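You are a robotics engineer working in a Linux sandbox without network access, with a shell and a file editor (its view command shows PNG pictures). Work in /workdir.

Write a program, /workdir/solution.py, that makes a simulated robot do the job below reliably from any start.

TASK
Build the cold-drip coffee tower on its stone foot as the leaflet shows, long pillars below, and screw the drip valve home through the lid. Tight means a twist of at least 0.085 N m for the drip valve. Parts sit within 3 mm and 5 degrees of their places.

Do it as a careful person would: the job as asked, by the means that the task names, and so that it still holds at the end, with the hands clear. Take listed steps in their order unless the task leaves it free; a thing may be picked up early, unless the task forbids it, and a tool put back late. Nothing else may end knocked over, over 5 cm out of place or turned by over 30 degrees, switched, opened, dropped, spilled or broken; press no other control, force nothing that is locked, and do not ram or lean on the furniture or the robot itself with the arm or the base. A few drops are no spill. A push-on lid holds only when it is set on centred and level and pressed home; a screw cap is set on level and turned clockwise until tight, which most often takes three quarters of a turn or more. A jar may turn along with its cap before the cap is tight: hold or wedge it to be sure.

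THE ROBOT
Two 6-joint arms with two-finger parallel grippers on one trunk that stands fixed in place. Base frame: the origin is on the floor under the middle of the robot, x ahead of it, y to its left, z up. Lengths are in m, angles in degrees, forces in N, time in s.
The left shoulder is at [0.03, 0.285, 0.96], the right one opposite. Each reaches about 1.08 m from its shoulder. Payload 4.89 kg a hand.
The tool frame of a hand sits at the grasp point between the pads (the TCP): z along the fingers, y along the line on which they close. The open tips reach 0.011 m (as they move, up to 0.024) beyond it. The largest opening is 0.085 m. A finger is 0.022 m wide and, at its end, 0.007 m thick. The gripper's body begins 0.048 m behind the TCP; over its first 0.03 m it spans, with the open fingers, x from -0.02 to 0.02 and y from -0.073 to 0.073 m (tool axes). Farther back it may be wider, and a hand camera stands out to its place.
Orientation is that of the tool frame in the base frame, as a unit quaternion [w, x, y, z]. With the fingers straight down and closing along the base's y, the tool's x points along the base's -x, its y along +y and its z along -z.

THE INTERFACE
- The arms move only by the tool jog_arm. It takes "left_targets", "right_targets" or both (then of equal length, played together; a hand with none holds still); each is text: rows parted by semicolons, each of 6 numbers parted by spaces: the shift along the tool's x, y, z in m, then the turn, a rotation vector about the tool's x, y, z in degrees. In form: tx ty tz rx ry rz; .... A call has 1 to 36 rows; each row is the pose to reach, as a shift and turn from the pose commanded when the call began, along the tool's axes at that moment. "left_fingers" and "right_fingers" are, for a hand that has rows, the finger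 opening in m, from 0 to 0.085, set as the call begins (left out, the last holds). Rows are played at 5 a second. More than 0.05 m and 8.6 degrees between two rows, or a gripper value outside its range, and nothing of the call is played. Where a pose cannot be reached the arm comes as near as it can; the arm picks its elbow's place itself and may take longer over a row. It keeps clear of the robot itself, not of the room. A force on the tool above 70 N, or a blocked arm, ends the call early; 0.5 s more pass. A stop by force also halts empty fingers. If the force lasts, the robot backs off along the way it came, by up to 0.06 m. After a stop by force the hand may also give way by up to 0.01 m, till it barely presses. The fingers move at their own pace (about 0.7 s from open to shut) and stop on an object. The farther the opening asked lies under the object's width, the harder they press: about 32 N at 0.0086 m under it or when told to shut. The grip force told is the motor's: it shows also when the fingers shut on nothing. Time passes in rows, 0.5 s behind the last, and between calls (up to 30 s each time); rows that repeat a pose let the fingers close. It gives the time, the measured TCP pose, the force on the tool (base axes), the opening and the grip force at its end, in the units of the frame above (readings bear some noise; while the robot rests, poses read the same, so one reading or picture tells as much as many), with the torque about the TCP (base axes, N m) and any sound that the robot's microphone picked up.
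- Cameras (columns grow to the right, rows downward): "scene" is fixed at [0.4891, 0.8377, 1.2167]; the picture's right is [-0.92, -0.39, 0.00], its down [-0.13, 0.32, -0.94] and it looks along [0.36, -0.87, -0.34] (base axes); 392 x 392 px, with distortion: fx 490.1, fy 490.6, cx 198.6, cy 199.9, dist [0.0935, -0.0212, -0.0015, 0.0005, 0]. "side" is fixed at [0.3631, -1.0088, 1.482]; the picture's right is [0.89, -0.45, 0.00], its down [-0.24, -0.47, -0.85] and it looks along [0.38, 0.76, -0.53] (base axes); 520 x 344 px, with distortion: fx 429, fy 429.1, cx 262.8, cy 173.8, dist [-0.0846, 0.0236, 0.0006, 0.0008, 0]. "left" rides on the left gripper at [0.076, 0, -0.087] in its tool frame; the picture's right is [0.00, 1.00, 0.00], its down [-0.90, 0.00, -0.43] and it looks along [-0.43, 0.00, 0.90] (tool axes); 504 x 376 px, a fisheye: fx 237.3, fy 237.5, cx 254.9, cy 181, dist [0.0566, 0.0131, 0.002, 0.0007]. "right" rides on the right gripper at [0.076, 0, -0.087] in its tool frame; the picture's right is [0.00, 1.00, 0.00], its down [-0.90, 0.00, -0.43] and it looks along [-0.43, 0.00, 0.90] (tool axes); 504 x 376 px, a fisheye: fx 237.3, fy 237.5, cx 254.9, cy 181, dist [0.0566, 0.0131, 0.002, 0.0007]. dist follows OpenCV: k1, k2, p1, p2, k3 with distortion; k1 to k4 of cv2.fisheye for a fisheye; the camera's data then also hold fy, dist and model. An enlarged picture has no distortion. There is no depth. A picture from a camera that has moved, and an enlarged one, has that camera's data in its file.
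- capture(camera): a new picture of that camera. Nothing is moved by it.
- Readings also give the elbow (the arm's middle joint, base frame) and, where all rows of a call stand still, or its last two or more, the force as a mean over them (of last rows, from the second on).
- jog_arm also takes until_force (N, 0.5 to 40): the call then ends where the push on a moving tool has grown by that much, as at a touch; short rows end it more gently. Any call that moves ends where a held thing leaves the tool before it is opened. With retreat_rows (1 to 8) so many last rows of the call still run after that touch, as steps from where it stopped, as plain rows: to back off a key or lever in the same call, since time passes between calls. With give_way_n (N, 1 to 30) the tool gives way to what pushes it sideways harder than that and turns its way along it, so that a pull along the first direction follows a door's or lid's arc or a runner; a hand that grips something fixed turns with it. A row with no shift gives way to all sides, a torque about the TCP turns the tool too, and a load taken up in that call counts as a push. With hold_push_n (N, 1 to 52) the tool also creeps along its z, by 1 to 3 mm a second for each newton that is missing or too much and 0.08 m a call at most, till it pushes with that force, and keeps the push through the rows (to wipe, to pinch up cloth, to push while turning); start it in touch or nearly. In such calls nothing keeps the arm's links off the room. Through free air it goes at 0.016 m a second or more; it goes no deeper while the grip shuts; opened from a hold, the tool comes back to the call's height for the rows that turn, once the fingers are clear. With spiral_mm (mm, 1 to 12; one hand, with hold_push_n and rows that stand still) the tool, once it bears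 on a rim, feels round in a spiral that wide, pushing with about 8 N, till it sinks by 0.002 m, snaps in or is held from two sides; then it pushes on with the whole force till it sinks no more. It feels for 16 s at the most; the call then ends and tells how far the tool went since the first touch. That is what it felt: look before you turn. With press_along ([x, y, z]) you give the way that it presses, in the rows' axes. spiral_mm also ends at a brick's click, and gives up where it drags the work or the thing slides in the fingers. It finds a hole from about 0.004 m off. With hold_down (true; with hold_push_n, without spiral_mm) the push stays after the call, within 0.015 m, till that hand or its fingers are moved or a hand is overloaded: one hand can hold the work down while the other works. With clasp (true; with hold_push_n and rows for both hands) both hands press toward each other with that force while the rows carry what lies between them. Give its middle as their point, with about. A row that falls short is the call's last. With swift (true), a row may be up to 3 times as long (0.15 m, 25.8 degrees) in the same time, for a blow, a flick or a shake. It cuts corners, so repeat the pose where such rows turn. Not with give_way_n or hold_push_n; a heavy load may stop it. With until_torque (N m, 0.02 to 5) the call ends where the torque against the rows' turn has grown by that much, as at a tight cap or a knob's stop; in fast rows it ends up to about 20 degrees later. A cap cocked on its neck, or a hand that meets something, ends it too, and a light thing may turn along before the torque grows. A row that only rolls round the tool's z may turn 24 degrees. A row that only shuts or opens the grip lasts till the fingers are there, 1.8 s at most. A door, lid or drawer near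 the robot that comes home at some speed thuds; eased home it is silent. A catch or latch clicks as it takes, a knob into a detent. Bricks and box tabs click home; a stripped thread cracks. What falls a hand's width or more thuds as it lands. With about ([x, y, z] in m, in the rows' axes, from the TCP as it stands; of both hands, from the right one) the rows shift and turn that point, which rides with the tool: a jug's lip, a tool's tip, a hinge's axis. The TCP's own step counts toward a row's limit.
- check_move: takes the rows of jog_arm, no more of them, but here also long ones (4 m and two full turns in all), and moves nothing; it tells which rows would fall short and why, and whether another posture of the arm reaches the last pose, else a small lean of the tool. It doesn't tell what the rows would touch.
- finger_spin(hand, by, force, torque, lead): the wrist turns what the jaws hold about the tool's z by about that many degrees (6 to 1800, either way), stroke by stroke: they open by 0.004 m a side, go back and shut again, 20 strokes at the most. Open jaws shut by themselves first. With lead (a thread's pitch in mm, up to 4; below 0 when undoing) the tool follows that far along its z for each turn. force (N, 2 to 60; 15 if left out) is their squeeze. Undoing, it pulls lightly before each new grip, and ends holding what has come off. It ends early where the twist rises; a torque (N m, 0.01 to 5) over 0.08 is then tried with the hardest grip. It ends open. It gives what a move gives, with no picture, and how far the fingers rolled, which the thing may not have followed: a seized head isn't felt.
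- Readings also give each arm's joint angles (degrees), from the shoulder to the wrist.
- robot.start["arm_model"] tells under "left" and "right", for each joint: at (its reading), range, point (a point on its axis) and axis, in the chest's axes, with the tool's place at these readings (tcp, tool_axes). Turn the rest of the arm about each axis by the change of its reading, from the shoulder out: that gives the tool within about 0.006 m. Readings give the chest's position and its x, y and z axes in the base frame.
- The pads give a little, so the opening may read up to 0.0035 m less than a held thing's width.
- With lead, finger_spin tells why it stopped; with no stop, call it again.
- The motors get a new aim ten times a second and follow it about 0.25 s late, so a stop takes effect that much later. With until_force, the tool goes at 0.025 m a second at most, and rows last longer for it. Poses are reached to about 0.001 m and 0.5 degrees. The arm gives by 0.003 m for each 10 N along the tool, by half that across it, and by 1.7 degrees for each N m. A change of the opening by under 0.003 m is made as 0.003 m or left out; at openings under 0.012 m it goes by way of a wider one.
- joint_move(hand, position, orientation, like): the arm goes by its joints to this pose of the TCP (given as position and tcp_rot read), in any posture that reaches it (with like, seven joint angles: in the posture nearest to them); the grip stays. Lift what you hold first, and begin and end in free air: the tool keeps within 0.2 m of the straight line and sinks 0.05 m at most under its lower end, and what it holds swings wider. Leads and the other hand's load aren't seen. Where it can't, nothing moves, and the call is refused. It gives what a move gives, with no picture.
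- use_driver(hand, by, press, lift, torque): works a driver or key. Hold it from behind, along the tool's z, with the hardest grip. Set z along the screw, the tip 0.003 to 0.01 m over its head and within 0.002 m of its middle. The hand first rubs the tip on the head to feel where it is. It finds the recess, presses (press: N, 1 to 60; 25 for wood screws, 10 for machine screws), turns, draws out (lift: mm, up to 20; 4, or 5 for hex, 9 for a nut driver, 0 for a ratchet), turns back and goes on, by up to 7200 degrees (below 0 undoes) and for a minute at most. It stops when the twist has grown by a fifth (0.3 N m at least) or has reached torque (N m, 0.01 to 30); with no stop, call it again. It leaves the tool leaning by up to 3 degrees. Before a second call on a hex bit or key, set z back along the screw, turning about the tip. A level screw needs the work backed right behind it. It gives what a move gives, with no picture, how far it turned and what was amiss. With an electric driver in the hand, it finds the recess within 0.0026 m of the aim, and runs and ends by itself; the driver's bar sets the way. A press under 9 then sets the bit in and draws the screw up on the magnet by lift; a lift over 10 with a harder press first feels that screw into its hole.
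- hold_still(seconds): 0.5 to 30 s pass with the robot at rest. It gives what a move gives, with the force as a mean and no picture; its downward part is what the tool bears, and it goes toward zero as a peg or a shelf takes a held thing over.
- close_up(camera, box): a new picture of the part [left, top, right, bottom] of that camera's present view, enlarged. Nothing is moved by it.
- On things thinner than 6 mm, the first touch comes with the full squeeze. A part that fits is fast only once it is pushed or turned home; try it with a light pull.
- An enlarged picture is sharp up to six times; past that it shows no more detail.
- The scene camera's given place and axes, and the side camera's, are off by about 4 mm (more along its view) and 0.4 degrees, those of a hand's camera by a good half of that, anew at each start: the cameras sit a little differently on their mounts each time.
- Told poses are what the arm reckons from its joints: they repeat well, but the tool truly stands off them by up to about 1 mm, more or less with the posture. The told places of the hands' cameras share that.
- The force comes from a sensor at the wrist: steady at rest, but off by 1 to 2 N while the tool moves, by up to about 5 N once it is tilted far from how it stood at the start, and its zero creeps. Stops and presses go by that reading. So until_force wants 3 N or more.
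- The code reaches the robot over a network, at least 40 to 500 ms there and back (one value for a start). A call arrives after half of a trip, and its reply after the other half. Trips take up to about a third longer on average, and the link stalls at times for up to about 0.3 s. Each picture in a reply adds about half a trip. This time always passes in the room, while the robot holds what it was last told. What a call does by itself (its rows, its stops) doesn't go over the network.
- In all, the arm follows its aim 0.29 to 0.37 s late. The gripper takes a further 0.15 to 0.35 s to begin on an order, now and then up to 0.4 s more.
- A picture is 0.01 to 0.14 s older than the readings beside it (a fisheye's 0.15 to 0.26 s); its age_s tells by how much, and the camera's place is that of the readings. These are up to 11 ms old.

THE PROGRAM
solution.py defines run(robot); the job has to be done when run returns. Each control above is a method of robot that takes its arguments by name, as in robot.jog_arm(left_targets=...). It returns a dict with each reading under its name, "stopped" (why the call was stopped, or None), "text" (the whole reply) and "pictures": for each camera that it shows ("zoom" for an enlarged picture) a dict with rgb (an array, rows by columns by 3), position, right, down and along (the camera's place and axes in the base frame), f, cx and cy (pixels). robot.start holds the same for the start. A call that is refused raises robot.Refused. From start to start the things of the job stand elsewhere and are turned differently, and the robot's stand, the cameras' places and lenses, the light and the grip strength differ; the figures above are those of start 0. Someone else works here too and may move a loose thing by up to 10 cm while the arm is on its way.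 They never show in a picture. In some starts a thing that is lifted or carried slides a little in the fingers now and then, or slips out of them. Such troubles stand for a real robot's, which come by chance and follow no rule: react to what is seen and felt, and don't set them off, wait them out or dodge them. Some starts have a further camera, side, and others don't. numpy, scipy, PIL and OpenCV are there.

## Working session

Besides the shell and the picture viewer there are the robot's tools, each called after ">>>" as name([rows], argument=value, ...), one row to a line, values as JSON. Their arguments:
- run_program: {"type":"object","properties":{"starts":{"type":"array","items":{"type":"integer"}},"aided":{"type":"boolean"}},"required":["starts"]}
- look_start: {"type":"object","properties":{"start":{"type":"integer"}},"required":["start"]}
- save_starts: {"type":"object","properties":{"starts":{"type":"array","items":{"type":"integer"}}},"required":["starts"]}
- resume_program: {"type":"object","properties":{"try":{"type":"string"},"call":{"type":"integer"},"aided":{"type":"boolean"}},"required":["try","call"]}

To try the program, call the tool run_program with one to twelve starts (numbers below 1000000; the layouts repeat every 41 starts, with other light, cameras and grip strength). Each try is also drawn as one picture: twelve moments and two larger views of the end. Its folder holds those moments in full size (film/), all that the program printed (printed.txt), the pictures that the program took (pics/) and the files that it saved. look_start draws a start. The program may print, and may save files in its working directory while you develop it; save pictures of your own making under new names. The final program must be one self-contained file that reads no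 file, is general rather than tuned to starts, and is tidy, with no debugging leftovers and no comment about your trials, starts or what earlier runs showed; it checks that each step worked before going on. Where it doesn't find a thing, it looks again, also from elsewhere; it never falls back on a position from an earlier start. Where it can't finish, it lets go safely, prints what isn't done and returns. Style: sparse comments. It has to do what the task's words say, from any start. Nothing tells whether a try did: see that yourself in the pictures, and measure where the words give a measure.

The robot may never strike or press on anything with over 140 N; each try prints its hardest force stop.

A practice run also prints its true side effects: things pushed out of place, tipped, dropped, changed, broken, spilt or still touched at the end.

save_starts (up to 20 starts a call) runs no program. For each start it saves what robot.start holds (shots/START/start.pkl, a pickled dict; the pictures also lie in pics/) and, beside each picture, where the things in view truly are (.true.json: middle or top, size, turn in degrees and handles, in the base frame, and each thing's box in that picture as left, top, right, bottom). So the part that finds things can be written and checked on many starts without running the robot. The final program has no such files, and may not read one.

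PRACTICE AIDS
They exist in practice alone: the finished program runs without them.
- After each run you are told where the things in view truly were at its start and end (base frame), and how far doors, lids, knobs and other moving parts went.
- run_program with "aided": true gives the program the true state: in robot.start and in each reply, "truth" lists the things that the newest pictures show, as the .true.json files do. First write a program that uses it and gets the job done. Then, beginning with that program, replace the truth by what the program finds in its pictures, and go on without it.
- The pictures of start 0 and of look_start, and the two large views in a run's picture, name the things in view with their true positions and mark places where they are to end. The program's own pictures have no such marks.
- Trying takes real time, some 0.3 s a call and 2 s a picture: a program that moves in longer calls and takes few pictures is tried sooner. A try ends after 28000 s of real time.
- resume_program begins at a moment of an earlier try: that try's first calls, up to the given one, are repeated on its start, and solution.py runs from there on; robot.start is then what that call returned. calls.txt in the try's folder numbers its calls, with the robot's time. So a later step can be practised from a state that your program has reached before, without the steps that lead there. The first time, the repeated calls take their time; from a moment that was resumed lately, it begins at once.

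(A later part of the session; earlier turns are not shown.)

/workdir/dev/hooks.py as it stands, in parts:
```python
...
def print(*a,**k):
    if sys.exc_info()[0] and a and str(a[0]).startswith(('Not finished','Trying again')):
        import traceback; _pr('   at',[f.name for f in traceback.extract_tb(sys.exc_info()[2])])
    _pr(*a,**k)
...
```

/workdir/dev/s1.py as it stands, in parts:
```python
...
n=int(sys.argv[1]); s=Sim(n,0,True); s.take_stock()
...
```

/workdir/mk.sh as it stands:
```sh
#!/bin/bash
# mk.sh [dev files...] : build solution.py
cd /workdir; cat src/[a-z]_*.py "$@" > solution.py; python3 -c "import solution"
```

>>> run_program(starts=[77,78,79,80,82,83,84,85], aided=true)

```text
start 77: the program ran to its end; ended at 1281 s after 582 calls; force stops 0; side effects: none; picture: runs/032_start77/film.png
truly, at the start (base frame, m): tower foot middle [0.785, 0.02, 0.752], turned -90.0 degrees; long pillar middle [0.895, -0.145, 0.812], turned -90.0 degrees; long pillar middle [0.895, -0.215, 0.812], turned -90.0 degrees; long pillar middle [0.895, -0.285, 0.812], turned -90.0 degrees; ring shelf middle [0.782, 0.251, 0.757], turned -85.0 degrees; short pillar middle [0.83, -0.145, 0.795], turned -90.0 degrees; short pillar middle [0.83, -0.215, 0.795], turned -90.0 degrees; short pillar middle [0.83, -0.285, 0.795], turned -90.0 degrees; ring shelf middle [0.905, 0.395, 0.757], turned -85.0 degrees; coffee carafe middle [0.712, 0.424, 0.791], turned 48.0 degrees; grounds beaker middle [0.744, -0.155, 0.786], turned -90.0 degrees; stemmed filter middle [0.742, -0.255, 0.793], turned -90.0 degrees; water globe middle [0.946, 0.191, 0.789], turned -15.0 degrees; globe lid middle [0.937, -0.364, 0.758], turned 76.0 degrees; drip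 valve middle [0.742, -0.35, 0.803], turned 90.0 degrees; pillar board middle [0.81, -0.255, 0.756], turned -90.0 degrees
truly, at the end (base frame, m): tower foot middle [0.785, 0.02, 0.752], turned -90.0 degrees; long pillar middle [0.847, 0.02, 0.819], turned -66.0 degrees; long pillar middle [0.754, 0.074, 0.819], turned 6.0 degrees; long pillar middle [0.754, -0.033, 0.819], turned -66.0 degrees; ring shelf middle [0.785, 0.021, 0.883], turned -90.0 degrees; short pillar middle [0.847, 0.021, 0.929], turned -123.0 degrees; short pillar middle [0.754, 0.075, 0.929], turned -15.0 degrees; short pillar middle [0.754, -0.033, 0.929], turned -78.0 degrees; ring shelf middle [0.785, 0.021, 0.976], turned -90.0 degrees; coffee carafe middle [0.785, 0.02, 0.803], turned 23.0 degrees; grounds beaker middle [0.785, 0.02, 0.894], turned -79.0 degrees; stemmed filter middle [0.784, 0.02, 0.905], turned -67.0 degrees; water globe middle [0.785, 0.022, 1.01], turned -29.0 degrees; globe lid middle [0.785, 0.022, 1.057], turned 110.0 degrees; drip valve middle [0.785, 0.022, 1.029], turned 96.0 degrees
Trying again: dropped.
DROP short pillar from (831.2 -144.2 868.1)
Trying again: dropped.
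DROP valve from (742.0 -348.4 871.4)
Trying again: dropped.
The tower stands, and the valve is tight at 0.26 N m.

start 78: the program ran to its end; ended at 1507 s after 648 calls; force stops 0; side effects: none; picture: runs/032_start78/film.png
truly, at the start (base frame, m): tower foot middle [0.785, -0.08, 0.752], turned -90.0 degrees; long pillar middle [0.895, -0.245, 0.812], turned -90.0 degrees; long pillar middle [0.895, -0.315, 0.812], turned -90.0 degrees; long pillar middle [0.895, -0.385, 0.812], turned -90.0 degrees; ring shelf middle [0.784, 0.123, 0.757], turned -89.0 degrees; short pillar middle [0.83, -0.245, 0.795], turned -90.0 degrees; short pillar middle [0.83, -0.315, 0.795], turned -90.0 degrees; short pillar middle [0.83, -0.385, 0.795], turned -90.0 degrees; ring shelf middle [0.917, 0.258, 0.757], turned -89.0 degrees; coffee carafe middle [0.713, 0.299, 0.791], turned 86.0 degrees; grounds beaker middle [0.744, -0.255, 0.786], turned -90.0 degrees; stemmed filter middle [0.742, -0.355, 0.793], turned -90.0 degrees; water globe middle [0.951, -0.095, 0.781], turned 64.0 degrees; globe lid middle [0.968, -0.395, 0.753], turned -71.0 degrees; drip valve middle [0.742, -0.45, 0.803], turned 90.0 degrees; pillar board middle [0.81, -0.355, 0.756], turned -90.0 degrees
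truly, at the end (base frame, m): tower foot middle [0.785, -0.08, 0.752], turned -90.0 degrees; long pillar middle [0.847, -0.08, 0.819], turned -66.0 degrees; long pillar middle [0.754, -0.026, 0.819], turned -6.0 degrees; long pillar middle [0.754, -0.133, 0.819], turned -55.0 degrees; ring shelf middle [0.785, -0.079, 0.883], turned -90.0 degrees; short pillar middle [0.846, -0.08, 0.929], turned -71.0 degrees; short pillar middle [0.754, -0.025, 0.929], turned -90.0 degrees; short pillar middle [0.753, -0.133, 0.929], turned -65.0 degrees; ring shelf middle [0.784, -0.079, 0.976], turned -91.0 degrees; coffee carafe middle [0.785, -0.079, 0.803], turned 62.0 degrees; grounds beaker middle [0.785, -0.08, 0.894], turned -79.0 degrees; stemmed filter middle [0.784, -0.08, 0.905], turned -78.0 degrees; water globe middle [0.784, -0.08, 1.01], turned 86.0 degrees; globe lid middle [0.783, -0.08, 1.057], turned -114.0 degrees; drip valve middle [0.784, -0.08, 1.029], turned 95.0 degrees
Trying again: dropped.
DROP lid from (953.5 -395.2 829.8)
Trying again: dropped.
DROP valve from (755.7 -338.6 1074.8)
Trying again: dropped.
The tower stands, and the valve is tight at 0.17 N m.

start 79: the program ran to its end; ended at 1645 s after 682 calls; force stops 0; side effects: none; picture: runs/032_start79/film.png
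truly, at the start (base frame, m): tower foot middle [0.785, 0.07, 0.752], turned -90.0 degrees; long pillar middle [0.895, -0.095, 0.812], turned -90.0 degrees; long pillar middle [0.895, -0.165, 0.812], turned -90.0 degrees; long pillar middle [0.895, -0.235, 0.812], turned -90.0 degrees; ring shelf middle [0.784, 0.295, 0.757], turned -90.0 degrees; short pillar middle [0.83, -0.095, 0.795], turned -90.0 degrees; short pillar middle [0.83, -0.165, 0.795], turned -90.0 degrees; short pillar middle [0.83, -0.235, 0.795], turned -90.0 degrees; ring shelf middle [0.92, 0.427, 0.757], turned -90.0 degrees; coffee carafe middle [0.779, 0.46, 0.791], turned 125.0 degrees; grounds beaker middle [0.744, -0.105, 0.786], turned -90.0 degrees; stemmed filter middle [0.76, -0.244, 0.793], turned -74.0 degrees; water globe middle [0.954, 0.057, 0.781], turned 178.0 degrees; globe lid middle [0.953, -0.235, 0.753], turned -79.0 degrees; drip valve middle [0.742, -0.3, 0.803], turned 90.0 degrees; pillar board middle [0.81, -0.205, 0.756], turned -90.0 degrees
truly, at the end (base frame, m): tower foot middle [0.785, 0.07, 0.752], turned -90.0 degrees; long pillar middle [0.847, 0.07, 0.819], turned -102.0 degrees; long pillar middle [0.754, 0.124, 0.819], turned -42.0 degrees; long pillar middle [0.754, 0.016, 0.819], turned -65.0 degrees; ring shelf middle [0.785, 0.07, 0.883], turned -90.0 degrees; short pillar middle [0.753, 0.017, 0.929], turned -19.0 degrees; short pillar middle [0.846, 0.069, 0.929], turned -47.0 degrees; short pillar middle [0.754, 0.124, 0.929], turned -19.0 degrees; ring shelf middle [0.784, 0.07, 0.976], turned -91.0 degrees; coffee carafe middle [0.785, 0.071, 0.803], turned 100.0 degrees; grounds beaker middle [0.785, 0.069, 0.894], turned -79.0 degrees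; stemmed filter middle [0.784, 0.068, 0.905], turned -85.0 degrees; water globe middle [0.784, 0.07, 1.01], turned -156.0 degrees; globe lid middle [0.784, 0.07, 1.057], turned -100.0 degrees; drip valve middle [0.784, 0.07, 1.029], turned 80.0 degrees
DROP lid from (824.4 -84.3 992.6)
Trying again: dropped.
Trying again: the fingers did not close on the lid.
DROP valve from (743.9 -300.9 871.5)
Trying again: dropped.
The tower stands, and the valve is tight at 0.17 N m.

start 80: the program ran to its end; ended at 1569 s after 659 calls; force stops 0; side effects: none; picture: runs/032_start80/film.png
truly, at the start (base frame, m): tower foot middle [0.785, -0.13, 0.752], turned -90.0 degrees; long pillar middle [0.895, -0.295, 0.812], turned -90.0 degrees; long pillar middle [0.895, -0.365, 0.812], turned -90.0 degrees; long pillar middle [0.895, -0.435, 0.812], turned -90.0 degrees; ring shelf middle [0.782, 0.079, 0.757], turned -90.0 degrees; short pillar middle [0.83, -0.295, 0.795], turned -90.0 degrees; short pillar middle [0.83, -0.365, 0.795], turned -90.0 degrees; short pillar middle [0.83, -0.435, 0.795], turned -90.0 degrees; ring shelf middle [0.918, 0.211, 0.757], turned -90.0 degrees; coffee carafe middle [0.75, 0.245, 0.791], turned -90.0 degrees; grounds beaker middle [0.744, -0.305, 0.786], turned -90.0 degrees; stemmed filter middle [0.805, -0.489, 0.793], turned 109.0 degrees; water globe middle [0.95, -0.121, 0.781], turned -67.0 degrees; globe lid middle [0.912, -0.532, 0.761], turned -65.0 degrees; drip valve middle [0.742, -0.5, 0.803], turned 90.0 degrees; pillar board middle [0.81, -0.405, 0.756], turned -90.0 degrees
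truly, at the end (base frame, m): tower foot middle [0.785, -0.13, 0.752], turned -90.0 degrees; long pillar middle [0.847, -0.13, 0.819], turned -67.0 degrees; long pillar middle [0.754, -0.076, 0.819], turned -6.0 degrees; long pillar middle [0.754, -0.184, 0.819], turned -54.0 degrees; ring shelf middle [0.785, -0.13, 0.883], turned -90.0 degrees; short pillar middle [0.847, -0.129, 0.929], turned -66.0 degrees; short pillar middle [0.754, -0.183, 0.929], turned -74.0 degrees; short pillar middle [0.753, -0.076, 0.929], turned -90.0 degrees; ring shelf middle [0.785, -0.13, 0.976], turned -90.0 degrees; coffee carafe middle [0.785, -0.13, 0.803], turned -114.0 degrees; grounds beaker middle [0.785, -0.129, 0.894], turned -78.0 degrees; stemmed filter middle [0.784, -0.129, 0.905], turned 122.0 degrees; water globe middle [0.785, -0.13, 1.01], turned -54.0 degrees; globe lid middle [0.785, -0.13, 1.057], turned -27.0 degrees; drip valve middle [0.785, -0.13, 1.029], turned 134.0 degrees
Trying again: dropped.
!!! #363 SLIP the short pillar slipped out of the fingers tool(749.9 -223.1 1001.6) w 6.7
Trying again: the short pillar slipped out of the fingers.
DROP valve from (743.1 -499.1 872.8)
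Trying again: dropped.
The tower stands, and the valve is tight at 0.20 N m.

start 82: the program ran to its end; ended at 1282 s after 556 calls; force stops 0; side effects: none; picture: runs/032_start82/film.png
truly, at the start (base frame, m): tower foot middle [0.835, -0.13, 0.752], turned -90.0 degrees; long pillar middle [0.945, -0.295, 0.812], turned -90.0 degrees; long pillar middle [0.945, -0.365, 0.812], turned -90.0 degrees; long pillar middle [0.945, -0.435, 0.812], turned -90.0 degrees; ring shelf middle [0.832, 0.079, 0.757], turned -90.0 degrees; short pillar middle [0.88, -0.295, 0.795], turned -90.0 degrees; short pillar middle [0.88, -0.365, 0.795], turned -90.0 degrees; short pillar middle [0.88, -0.435, 0.795], turned -90.0 degrees; ring shelf middle [1.016, 0.236, 0.757], turned -170.0 degrees; coffee carafe middle [0.801, 0.275, 0.791], turned -96.0 degrees; grounds beaker middle [0.794, -0.305, 0.786], turned -90.0 degrees; stemmed filter middle [0.792, -0.405, 0.793], turned -90.0 degrees; water globe middle [1.0, 0.011, 0.789], turned -148.0 degrees; globe lid middle [1.013, -0.393, 0.753], turned 164.0 degrees; drip valve middle [0.792, -0.5, 0.803], turned 90.0 degrees; pillar board middle [0.86, -0.405, 0.756], turned -90.0 degrees
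truly, at the end (base frame, m): tower foot middle [0.835, -0.13, 0.752], turned -90.0 degrees; long pillar middle [0.897, -0.13, 0.819], turned -66.0 degrees; long pillar middle [0.804, -0.076, 0.819], turned -6.0 degrees; long pillar middle [0.804, -0.184, 0.819], turned -53.0 degrees; ring shelf middle [0.835, -0.13, 0.883], turned -90.0 degrees; short pillar middle [0.896, -0.129, 0.929], turned -66.0 degrees; short pillar middle [0.803, -0.076, 0.929], turned -90.0 degrees; short pillar middle [0.803, -0.184, 0.929], turned -66.0 degrees; ring shelf middle [0.834, -0.13, 0.976], turned 150.0 degrees; coffee carafe middle [0.835, -0.13, 0.803], turned -120.0 degrees; grounds beaker middle [0.834, -0.13, 0.894], turned -77.0 degrees; stemmed filter middle [0.834, -0.13, 0.905], turned -65.0 degrees; water globe middle [0.834, -0.129, 1.01], turned -161.0 degrees; globe lid middle [0.834, -0.129, 1.057], turned -172.0 degrees; drip valve middle [0.834, -0.129, 1.029], turned 141.0 degrees
Trying again: dropped.
DROP short pillar from (880.6 -295.2 848.0)
Trying again: dropped.
DROP valve from (793.6 -500.7 871.7)
Trying again: dropped.
The tower stands, and the valve is tight at 0.28 N m.

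start 83: the program ran to its end; ended at 2015 s after 770 calls; force stops 0; side effects: none; picture: runs/032_start83/film.png
truly, at the start (base frame, m): tower foot middle [0.785, 0.02, 0.752], turned -90.0 degrees; long pillar middle [0.895, -0.145, 0.812], turned -90.0 degrees; long pillar middle [0.895, -0.215, 0.812], turned -90.0 degrees; long pillar middle [0.895, -0.285, 0.812], turned -90.0 degrees; ring shelf middle [0.773, 0.247, 0.757], turned -92.0 degrees; short pillar middle [0.83, -0.145, 0.795], turned -90.0 degrees; short pillar middle [0.83, -0.215, 0.795], turned -90.0 degrees; short pillar middle [0.83, -0.285, 0.795], turned -90.0 degrees; ring shelf middle [0.941, 0.415, 0.757], turned 2.0 degrees; coffee carafe middle [0.794, 0.407, 0.791], turned -84.0 degrees; grounds beaker middle [0.744, -0.155, 0.786], turned -90.0 degrees; stemmed filter middle [0.94, -0.349, 0.789], turned 100.0 degrees; water globe middle [0.938, 0.209, 0.789], turned -92.0 degrees; globe lid middle [0.81, -0.378, 0.761], turned 162.0 degrees; drip valve middle [0.742, -0.35, 0.803], turned 90.0 degrees; pillar board middle [0.81, -0.255, 0.756], turned -90.0 degrees
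truly, at the end (base frame, m): tower foot middle [0.785, 0.02, 0.752], turned -90.0 degrees; long pillar middle [0.847, 0.02, 0.819], turned -102.0 degrees; long pillar middle [0.754, 0.074, 0.819], turned 5.0 degrees; long pillar middle [0.754, -0.033, 0.819], turned -66.0 degrees; ring shelf middle [0.785, 0.02, 0.883], turned -90.0 degrees; short pillar middle [0.753, -0.034, 0.93], turned -167.0 degrees; short pillar middle [0.847, 0.02, 0.929], turned -65.0 degrees; short pillar middle [0.753, 0.074, 0.929], turned -18.0 degrees; ring shelf middle [0.784, 0.02, 0.976], turned 30.0 degrees; coffee carafe middle [0.785, 0.02, 0.803], turned -114.0 degrees; grounds beaker middle [0.785, 0.02, 0.894], turned -74.0 degrees; stemmed filter middle [0.786, 0.02, 0.905], turned 136.0 degrees; water globe middle [0.784, 0.02, 1.01], turned -105.0 degrees; globe lid middle [0.784, 0.019, 1.057], turned 80.0 degrees; drip valve middle [0.784, 0.02, 1.029], turned 80.0 degrees
Trying again: the lid slipped out of the fingers.
!!! #574 SLIP the valve slipped out of the fingers tool(736.6 -349.6 898.8) w 13.3
Trying again: the valve slipped out of the fingers.
DROP valve from (745.4 -347.2 873.0)
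Trying again: dropped.
The tower stands, and the valve is tight at 0.22 N m.

start 84: the program ran to its end; ended at 1229 s after 550 calls; force stops 0; side effects: none; picture: runs/032_start84/film.png
truly, at the start (base frame, m): tower foot middle [0.785, -0.08, 0.752], turned -90.0 degrees; long pillar middle [0.895, -0.245, 0.812], turned -90.0 degrees; long pillar middle [0.895, -0.315, 0.812], turned -90.0 degrees; long pillar middle [0.895, -0.385, 0.812], turned -90.0 degrees; ring shelf middle [0.783, 0.141, 0.757], turned -86.0 degrees; short pillar middle [0.83, -0.245, 0.795], turned -90.0 degrees; short pillar middle [0.83, -0.315, 0.795], turned -90.0 degrees; short pillar middle [0.83, -0.385, 0.795], turned -90.0 degrees; ring shelf middle [0.91, 0.281, 0.757], turned -86.0 degrees; coffee carafe middle [0.776, 0.275, 0.791], turned 5.0 degrees; grounds beaker middle [0.744, -0.255, 0.786], turned -90.0 degrees; stemmed filter middle [0.858, -0.453, 0.793], turned -112.0 degrees; water globe middle [0.946, -0.019, 0.781], turned -60.0 degrees; globe lid middle [0.966, -0.465, 0.753], turned -169.0 degrees; drip valve middle [0.742, -0.45, 0.803], turned 90.0 degrees; wide glassware board middle [0.847, 0.211, 0.744], turned -86.0 degrees
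truly, at the end (base frame, m): tower foot middle [0.785, -0.08, 0.752], turned -90.0 degrees; long pillar middle [0.847, -0.08, 0.819], turned -71.0 degrees; long pillar middle [0.754, -0.026, 0.819], turned -6.0 degrees; long pillar middle [0.754, -0.134, 0.819], turned -54.0 degrees; ring shelf middle [0.785, -0.08, 0.883], turned -90.0 degrees; short pillar middle [0.847, -0.081, 0.929], turned -66.0 degrees; short pillar middle [0.754, -0.026, 0.929], turned -91.0 degrees; short pillar middle [0.753, -0.134, 0.929], turned -66.0 degrees; ring shelf middle [0.785, -0.08, 0.976], turned -91.0 degrees; coffee carafe middle [0.785, -0.08, 0.803], turned -20.0 degrees; grounds beaker middle [0.785, -0.08, 0.894], turned -78.0 degrees; stemmed filter middle [0.784, -0.08, 0.905], turned -89.0 degrees; water globe middle [0.785, -0.08, 1.01], turned -40.0 degrees; globe lid middle [0.785, -0.08, 1.057], turned -149.0 degrees; drip valve middle [0.785, -0.08, 1.029], turned 115.0 degrees
Trying again: dropped.
DROP beaker from (744.2 -255.1 820.2)
Trying again: dropped.
DROP valve from (743.5 -449.8 872.1)
Trying again: dropped.
The tower stands, and the valve is tight at 0.43 N m.

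start 85: the program ran to its end; ended at 1290 s after 588 calls; force stops 0; side effects: none; picture: runs/032_start85/film.png
truly, at the start (base frame, m): tower foot middle [0.835, 0.02, 0.752], turned -90.0 degrees; long pillar middle [0.945, -0.145, 0.812], turned -90.0 degrees; long pillar middle [0.945, -0.215, 0.812], turned -90.0 degrees; long pillar middle [0.945, -0.285, 0.812], turned -90.0 degrees; ring shelf middle [0.832, 0.229, 0.757], turned -90.0 degrees; short pillar middle [0.88, -0.145, 0.795], turned -90.0 degrees; short pillar middle [0.88, -0.215, 0.795], turned -90.0 degrees; short pillar middle [0.88, -0.285, 0.795], turned -90.0 degrees; ring shelf middle [0.976, 0.432, 0.757], turned -138.0 degrees; coffee carafe middle [0.773, 0.37, 0.791], turned -161.0 degrees; grounds beaker middle [0.794, -0.155, 0.786], turned -90.0 degrees; stemmed filter middle [0.814, -0.296, 0.793], turned 1.0 degrees; water globe middle [1.0, 0.123, 0.786], turned 141.0 degrees; globe lid middle [0.977, -0.337, 0.759], turned 4.0 degrees; drip valve middle [0.792, -0.35, 0.803], turned 90.0 degrees; pillar board middle [0.86, -0.255, 0.756], turned -90.0 degrees
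truly, at the end (base frame, m): tower foot middle [0.835, 0.02, 0.752], turned -90.0 degrees; long pillar middle [0.897, 0.021, 0.819], turned -66.0 degrees; long pillar middle [0.803, 0.074, 0.819], turned -5.0 degrees; long pillar middle [0.804, -0.033, 0.819], turned -66.0 degrees; ring shelf middle [0.834, 0.02, 0.883], turned -90.0 degrees; short pillar middle [0.803, -0.034, 0.929], turned -26.0 degrees; short pillar middle [0.896, 0.021, 0.929], turned -65.0 degrees; short pillar middle [0.803, 0.074, 0.929], turned -101.0 degrees; ring shelf middle [0.834, 0.02, 0.976], turned 150.0 degrees; coffee carafe middle [0.834, 0.02, 0.803], turned 175.0 degrees; grounds beaker middle [0.834, 0.02, 0.894], turned -89.0 degrees; stemmed filter middle [0.834, 0.02, 0.905], turned -34.0 degrees; water globe middle [0.834, 0.02, 1.01], turned 131.0 degrees; globe lid middle [0.834, 0.019, 1.057], turned 26.0 degrees; drip valve middle [0.834, 0.02, 1.029], turned 124.0 degrees
Trying again: dropped.
DROP short pillar from (880.8 -145.5 908.5)
Trying again: dropped.
DROP valve from (794.0 -349.6 892.0)
Trying again: dropped.
The tower stands, and the valve is tight at 0.23 N m.
```

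```bash
cd /workdir; ./mk.sh; for d in runs/032_*; do echo "== $d"; grep "DROP\|^Trying\|^Not\|^The\|SLIP\|^Start\|roll_clear\|centre\|hand_over" $d/log.txt | cut -c1-110 | uniq -c | head -24; done
```

```text
== runs/032_start77
      1 #DROPS ['valve', 'short pillar', 'shelf']
      1 !!! #44 SLIP the carafe slipped out of the fingers tool(710.2 425.3 958.2) w 37.2
      1 Trying again: the carafe slipped out of the fingers.
      3 The long pillar stopped short of its seat; trying again.
      1 DROP shelf from (781.8 252.1 841.8)
      1 Trying again: dropped.
      1 DROP short pillar from (831.2 -144.2 868.1)
      1 Trying again: dropped.
      1 DROP valve from (742.0 -348.4 871.4)
      1 Trying again: dropped.
      1 The tower stands, and the valve is tight at 0.26 N m.
== runs/032_start78
      1 #DROPS ['filter', 'short pillar', 'valve', 'lid']
      1 Trying again: the filter is no longer where it was.
      1 DROP filter from (792.9 -396.7 837.7)
      1 Trying again: dropped.
      1 DROP short pillar from (830.8 -244.9 847.9)
      1 Trying again: dropped.
      1 DROP lid from (953.5 -395.2 829.8)
      1 Trying again: dropped.
      1 DROP valve from (755.7 -338.6 1074.8)
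      1 Trying again: dropped.
      1 #502 t=1128 cpu=182 hand_over valve by right z(-0.1 0.0 -1.0) x(-1.0 0.1 0.1) z(0.7 0.0 -0.7) x(-0.7 0.0 -0.7)
      1 #638 t=1481 cpu=185 centre (-1.4 -0.8 0.0)
      1 The tower stands, and the valve is tight at 0.17 N m.
== runs/032_start79
      1 #DROPS ['filter', 'short pillar', 'valve', 'lid']
      1 DROP filter from (760.2 -243.9 836.8)
      1 Trying again: dropped.
      1 DROP short pillar from (830.0 -93.7 967.5)
      1 Trying again: dropped.
      1 #326 t=704 cpu=92 hand_over short pillar by right z(0.0 0.2 -1.0) x(-0.1 -1.0 -0.2) z(0.9 0.0 -0.5) x(0.4 -0.5
      1 !!! #334 SLIP the short pillar slipped out of the fingers tool(865.5 -55.2 799.8) w 6.8
      1    at ['persist', 'work', 'fetch', 'g', 'hand_over', 'g', 'pick', 'move', 'follow', 'play', 'play']
      1 Trying again: the short pillar slipped out of the fingers.
      1 #352 t=779 cpu=112 hand_over short pillar by right z(0.0 0.2 -1.0) x(-0.1 -1.0 -0.2) z(0.9 0.0 -0.5) x(0.4 -0.
      1 DROP lid from (824.4 -84.3 992.6)
      1 Trying again: dropped.
      1 #471 t=1054 cpu=153 hand_over lid by right z(-0.1 0.1 -1.0) x(0.5 -0.8 -0.1) z(0.9 0.3 -0.3) x(0.4 -0.4 0.8) z
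      1    at ['persist', 'work', 'fetch', 'g', 'hand_over', 'take']
      1 Trying again: the fingers did not close on the lid.
      1 DROP valve from (743.9 -300.9 871.5)
      1 Trying again: dropped.
      1 The tower stands, and the valve is tight at 0.17 N m.
== runs/032_start80
      1 #DROPS ['long pillar', 'short pillar', 'globe', 'valve']
      1 DROP globe from (948.3 -121.6 817.9)
      1 Trying again: dropped.
      1 !!! #77 SLIP the globe slipped out of the fingers tool(960.9 -117.9 859.7) w 44.9
      1 Trying again: the globe slipped out of the fingers.
      1 DROP long pillar from (896.3 -293.7 905.2)
      1 Trying again: dropped.
      1 DROP short pillar from (830.9 -294.3 847.7)
      1 Trying again: dropped.
      1 !!! #363 SLIP the short pillar slipped out of the fingers tool(749.9 -223.1 1001.6) w 6.7
      1 Trying again: the short pillar slipped out of the fingers.
      1 #402 t=946 cpu=168 hand_over short pillar by right z(-0.2 0.3 -0.9) x(0.6 -0.7 -0.3) z(-0.2 0.4 -0.9) x(0.4 -0
      1 DROP valve from (743.1 -499.1 872.8)
      1 Trying again: dropped.
      1 The tower stands, and the valve is tight at 0.20 N m.
== runs/032_start82
      1 #DROPS ['valve', 'short pillar', 'shelf']
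      1 DROP shelf from (831.1 78.4 901.3)
      1 Trying again: dropped.
      1 DROP short pillar from (880.6 -295.2 848.0)
      1 Trying again: dropped.
      1 DROP valve from (793.6 -500.7 871.7)
      1 Trying again: dropped.
      1 #546 t=1254 cpu=105 centre (-1.6 0.4 0.0)
      1 The tower stands, and the valve is tight at 0.28 N m.
== runs/032_start83
      1 #DROPS ['short pillar', 'carafe', 'lid', 'valve']
      1 DROP carafe from (792.9 407.9 827.1)
      1 Trying again: dropped.
      1 Trying again: the beaker is no longer where it was.
      1 The beaker stopped short of its seat; trying again.
      1 DROP short pillar from (830.9 -144.2 908.9)
      1 Trying again: dropped.
      1 #342 t=843 cpu=166 roll_clear right z(0.5 0.3 -0.8) y(-0.9 0.3 -0.4) way(-1.0 -0.1 0.0) at(1007.6 -82.3 749.2)
      1 Trying again: the short pillar had to be rolled clear.
      1 #389 t=966 cpu=184 hand_over short pillar by right z(0.2 0.0 -1.0) x(0.1 -1.0 0.0) z(0.7 0.6 -0.3) x(-0.2 -0.2
      1 DROP lid from (807.6 -361.8 827.4)
      1 Trying again: dropped.
      1 !!! #519 SLIP the lid slipped out of the fingers tool(808.5 -365.1 815.5) w 12.8
      1 Trying again: the lid slipped out of the fingers.
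      1 !!! #574 SLIP the valve slipped out of the fingers tool(736.6 -349.6 898.8) w 13.3
      1 Trying again: the valve slipped out of the fingers.
      1 DROP valve from (745.4 -347.2 873.0)
      1 Trying again: dropped.
      1 #614 t=1600 cpu=315 hand_over valve by right z(0.0 0.0 -1.0) x(-0.8 -0.5 -0.0) z(0.7 0.6 -0.3) x(-0.2 -0.2 -1.
      1 #760 t=1987 cpu=318 centre (-1.8 -1.3 0.0)
      1 The tower stands, and the valve is tight at 0.22 N m.
== runs/032_start84
      1 #DROPS ['long pillar', 'beaker', 'valve']
      1 DROP long pillar from (896.7 -245.1 925.5)
      1 Trying again: dropped.
      1 DROP beaker from (744.2 -255.1 820.2)
      1 Trying again: dropped.
      1 DROP valve from (743.5 -449.8 872.1)
      1 Trying again: dropped.
      1 The tower stands, and the valve is tight at 0.43 N m.
== runs/032_start85
      1 #DROPS ['valve', 'short pillar', 'shelf']
      1 DROP shelf from (830.8 229.7 862.0)
      1 Trying again: dropped.
      1 DROP short pillar from (880.8 -145.5 908.5)
      1 Trying again: dropped.
      1 #325 t=666 cpu=68 hand_over short pillar by right z(0.1 0.0 -1.0) x(-0.9 -0.4 -0.1) z(0.8 0.3 -0.5) x(-0.5 -0.
      1 DROP valve from (794.0 -349.6 892.0)
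      1 Trying again: dropped.
      1 #578 t=1265 cpu=111 centre (-1.1 -1.5 0.0)
      1 The tower stands, and the valve is tight at 0.23 N m.
```

```bash
cd /workdir; grep -n -B14 -A3 "long pillar stopped short" runs/032_start77/log.txt | grep -v "measure foot" | cut -c1-150 | head -60; ./mk.sh; python3 -m pyflakes solution.py 2>&1 | head; awk 'length>130' solution.py | wc -l; grep -n -i "start \|trial\|run [0-9]\|debug\|truth\|open(" solution.py | head -20; grep -c "#" solution.py; wc -l solution.py
python3 - <<'E'
import ast,re
s=open('/workdir/solution.py').read(); t=ast.parse(s)
names=[n.name for n in ast.walk(t) if isinstance(n,(ast.FunctionDef,ast.ClassDef))]+[x.id for n in t.body if isinstance(n,ast.Assign) for g in n.targets for x in ast.walk(g) if isinstance(x,ast.Name)]
print('unused:',[n for n in names if len(re.findall(r'\b'+n+r'\b',s))<2])
E
```

```text
76-#106 t=254 cpu=50 pick right long pillar yaw -12 lean 19 room 62
77-   #109 pick long pillar q=0.66 at(895.7 -214.4 747.1) moved(-0.9 0.8 0.1) err(1.3 0.4 -1.4) tilt 0.5/0 
78-#116 t=278 cpu=50 insert yaw 84 w 17.7 F 28
80-   #118 measure long pillar q=0.58 at(753.6 74.3 791.9) moved(-0.1 -0.6 0.4) err(0.7 -0.2 0.4) tilt 1.4/1 0.60
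81-     seat error (0.9 -0.8 -36.3) turn(-1.4 -0.1 0.0)
83-   #121 measure long pillar q=0.54 at(754.8 74.2 772.5) moved(0.3 0.1 -0.4) err(0.5 0.4 -0.0) tilt 0.3/0 0.61
84-     seat error (0.2 -0.1 -16.8) turn(0.2 0.3 0.0)
85-     seat error (-0.5 0.6 -11.9) turn(0.2 0.3 0.0)
86-   #123 stop: stopped in row 10 (right hand): the force on the tool changed by as much as was asked; the commanded pose now  | F(-0.7 -0.6 0.7)
88-   #125 measure long pillar q=0.56 at(755.3 74.7 762.6) moved(0.2 0.6 1.2) err(0.5 0.9 0.1) tilt 0.3/0 0.60
89-     seat error (-0.1 -0.7 -6.9) turn(0.2 -0.2 0.0)
90:The long pillar stopped short of its seat; trying again.
91-     seat error (0.3 -0.1 -17.1) turn(0.2 -0.2 0.0)
93-   #129 measure long pillar q=0.56 at(755.3 74.1 772.9) moved(0.3 0.0 0.2) err(0.5 0.1 0.4) tilt 0.2/0 0.61
94-     seat error (-0.2 0.1 -17.2) turn(-0.0 -0.2 0.0)
95-     seat error (0.4 -0.7 -12.4) turn(-0.4 0.2 0.0)
96-   #131 stop: stopped in row 9 (right hand): the force on the tool changed by as much as was asked; the commanded pose now l | F(-0.3 -0.7 0.1)
98-   #133 measure long pillar q=0.56 at(755.1 74.8 762.0) moved(-0.2 2.2 1.0) err(0.0 1.2 -0.5) tilt 0.4/0 0.61
99-     seat error (0.1 -0.7 -6.4) turn(0.4 0.1 0.0)
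100:The long pillar stopped short of its seat; trying again.
101-     seat error (0.4 -0.4 -17.5) turn(0.4 0.1 0.0)
103-   #137 measure long pillar q=0.53 at(756.4 72.7 773.3) moved(0.3 1.0 -0.2) err(0.3 0.9 0.8) tilt 0.1/0 0.61
104-     seat error (-1.3 1.5 -17.6) turn(0.1 0.1 0.0)
106-   #140 measure long pillar q=0.53 at(756.2 75.6 772.3) moved(-0.2 -0.2 -0.1) err(0.2 1.0 0.7) tilt 0.6/1 0.61
107-     seat error (-1.2 -1.4 -16.6) turn(-0.6 0.0 0.0)
108-     seat error (-1.6 0.6 -11.9) turn(0.2 -0.0 0.0)
109-   #142 stop: stopped in row 8 (right hand): the force on the tool changed by as much as was asked; the commanded pose now l | F(0.4 -0.2 1.6)
111-   #144 measure long pillar q=0.57 at(756.9 73.9 764.5) moved(-0.2 1.2 0.4) err(0.9 1.0 0.0) tilt 0.1/0 0.60
112-     seat error (-1.8 0.1 -8.9) turn(0.1 0.0 0.0)
113:The long pillar stopped short of its seat; trying again.
114-     seat error (-1.0 -0.4 -16.2) turn(-0.0 -0.1 0.0)
116-   #148 measure long pillar q=0.55 at(754.4 74.0 772.7) moved(0.5 0.2 -0.1) err(0.2 1.1 0.2) tilt 0.2/0 0.60
python3.13: No module named pyflakes
0
104:    """Poses after A, up to B, that start and end gently."""
380:            start = apply(inverse(T), points)[:, None]
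381:            ray = apply(inverse(T), self.eye) - start + 1e-9
920:        for start in (7 * MM, 3 * MM):
924:        for start in (2 * MM, 1 * MM):
1146:        """Whether the hand that holds the part with the tool at T has a free way from start to end."""
29
1712 solution.py
unused: []
```

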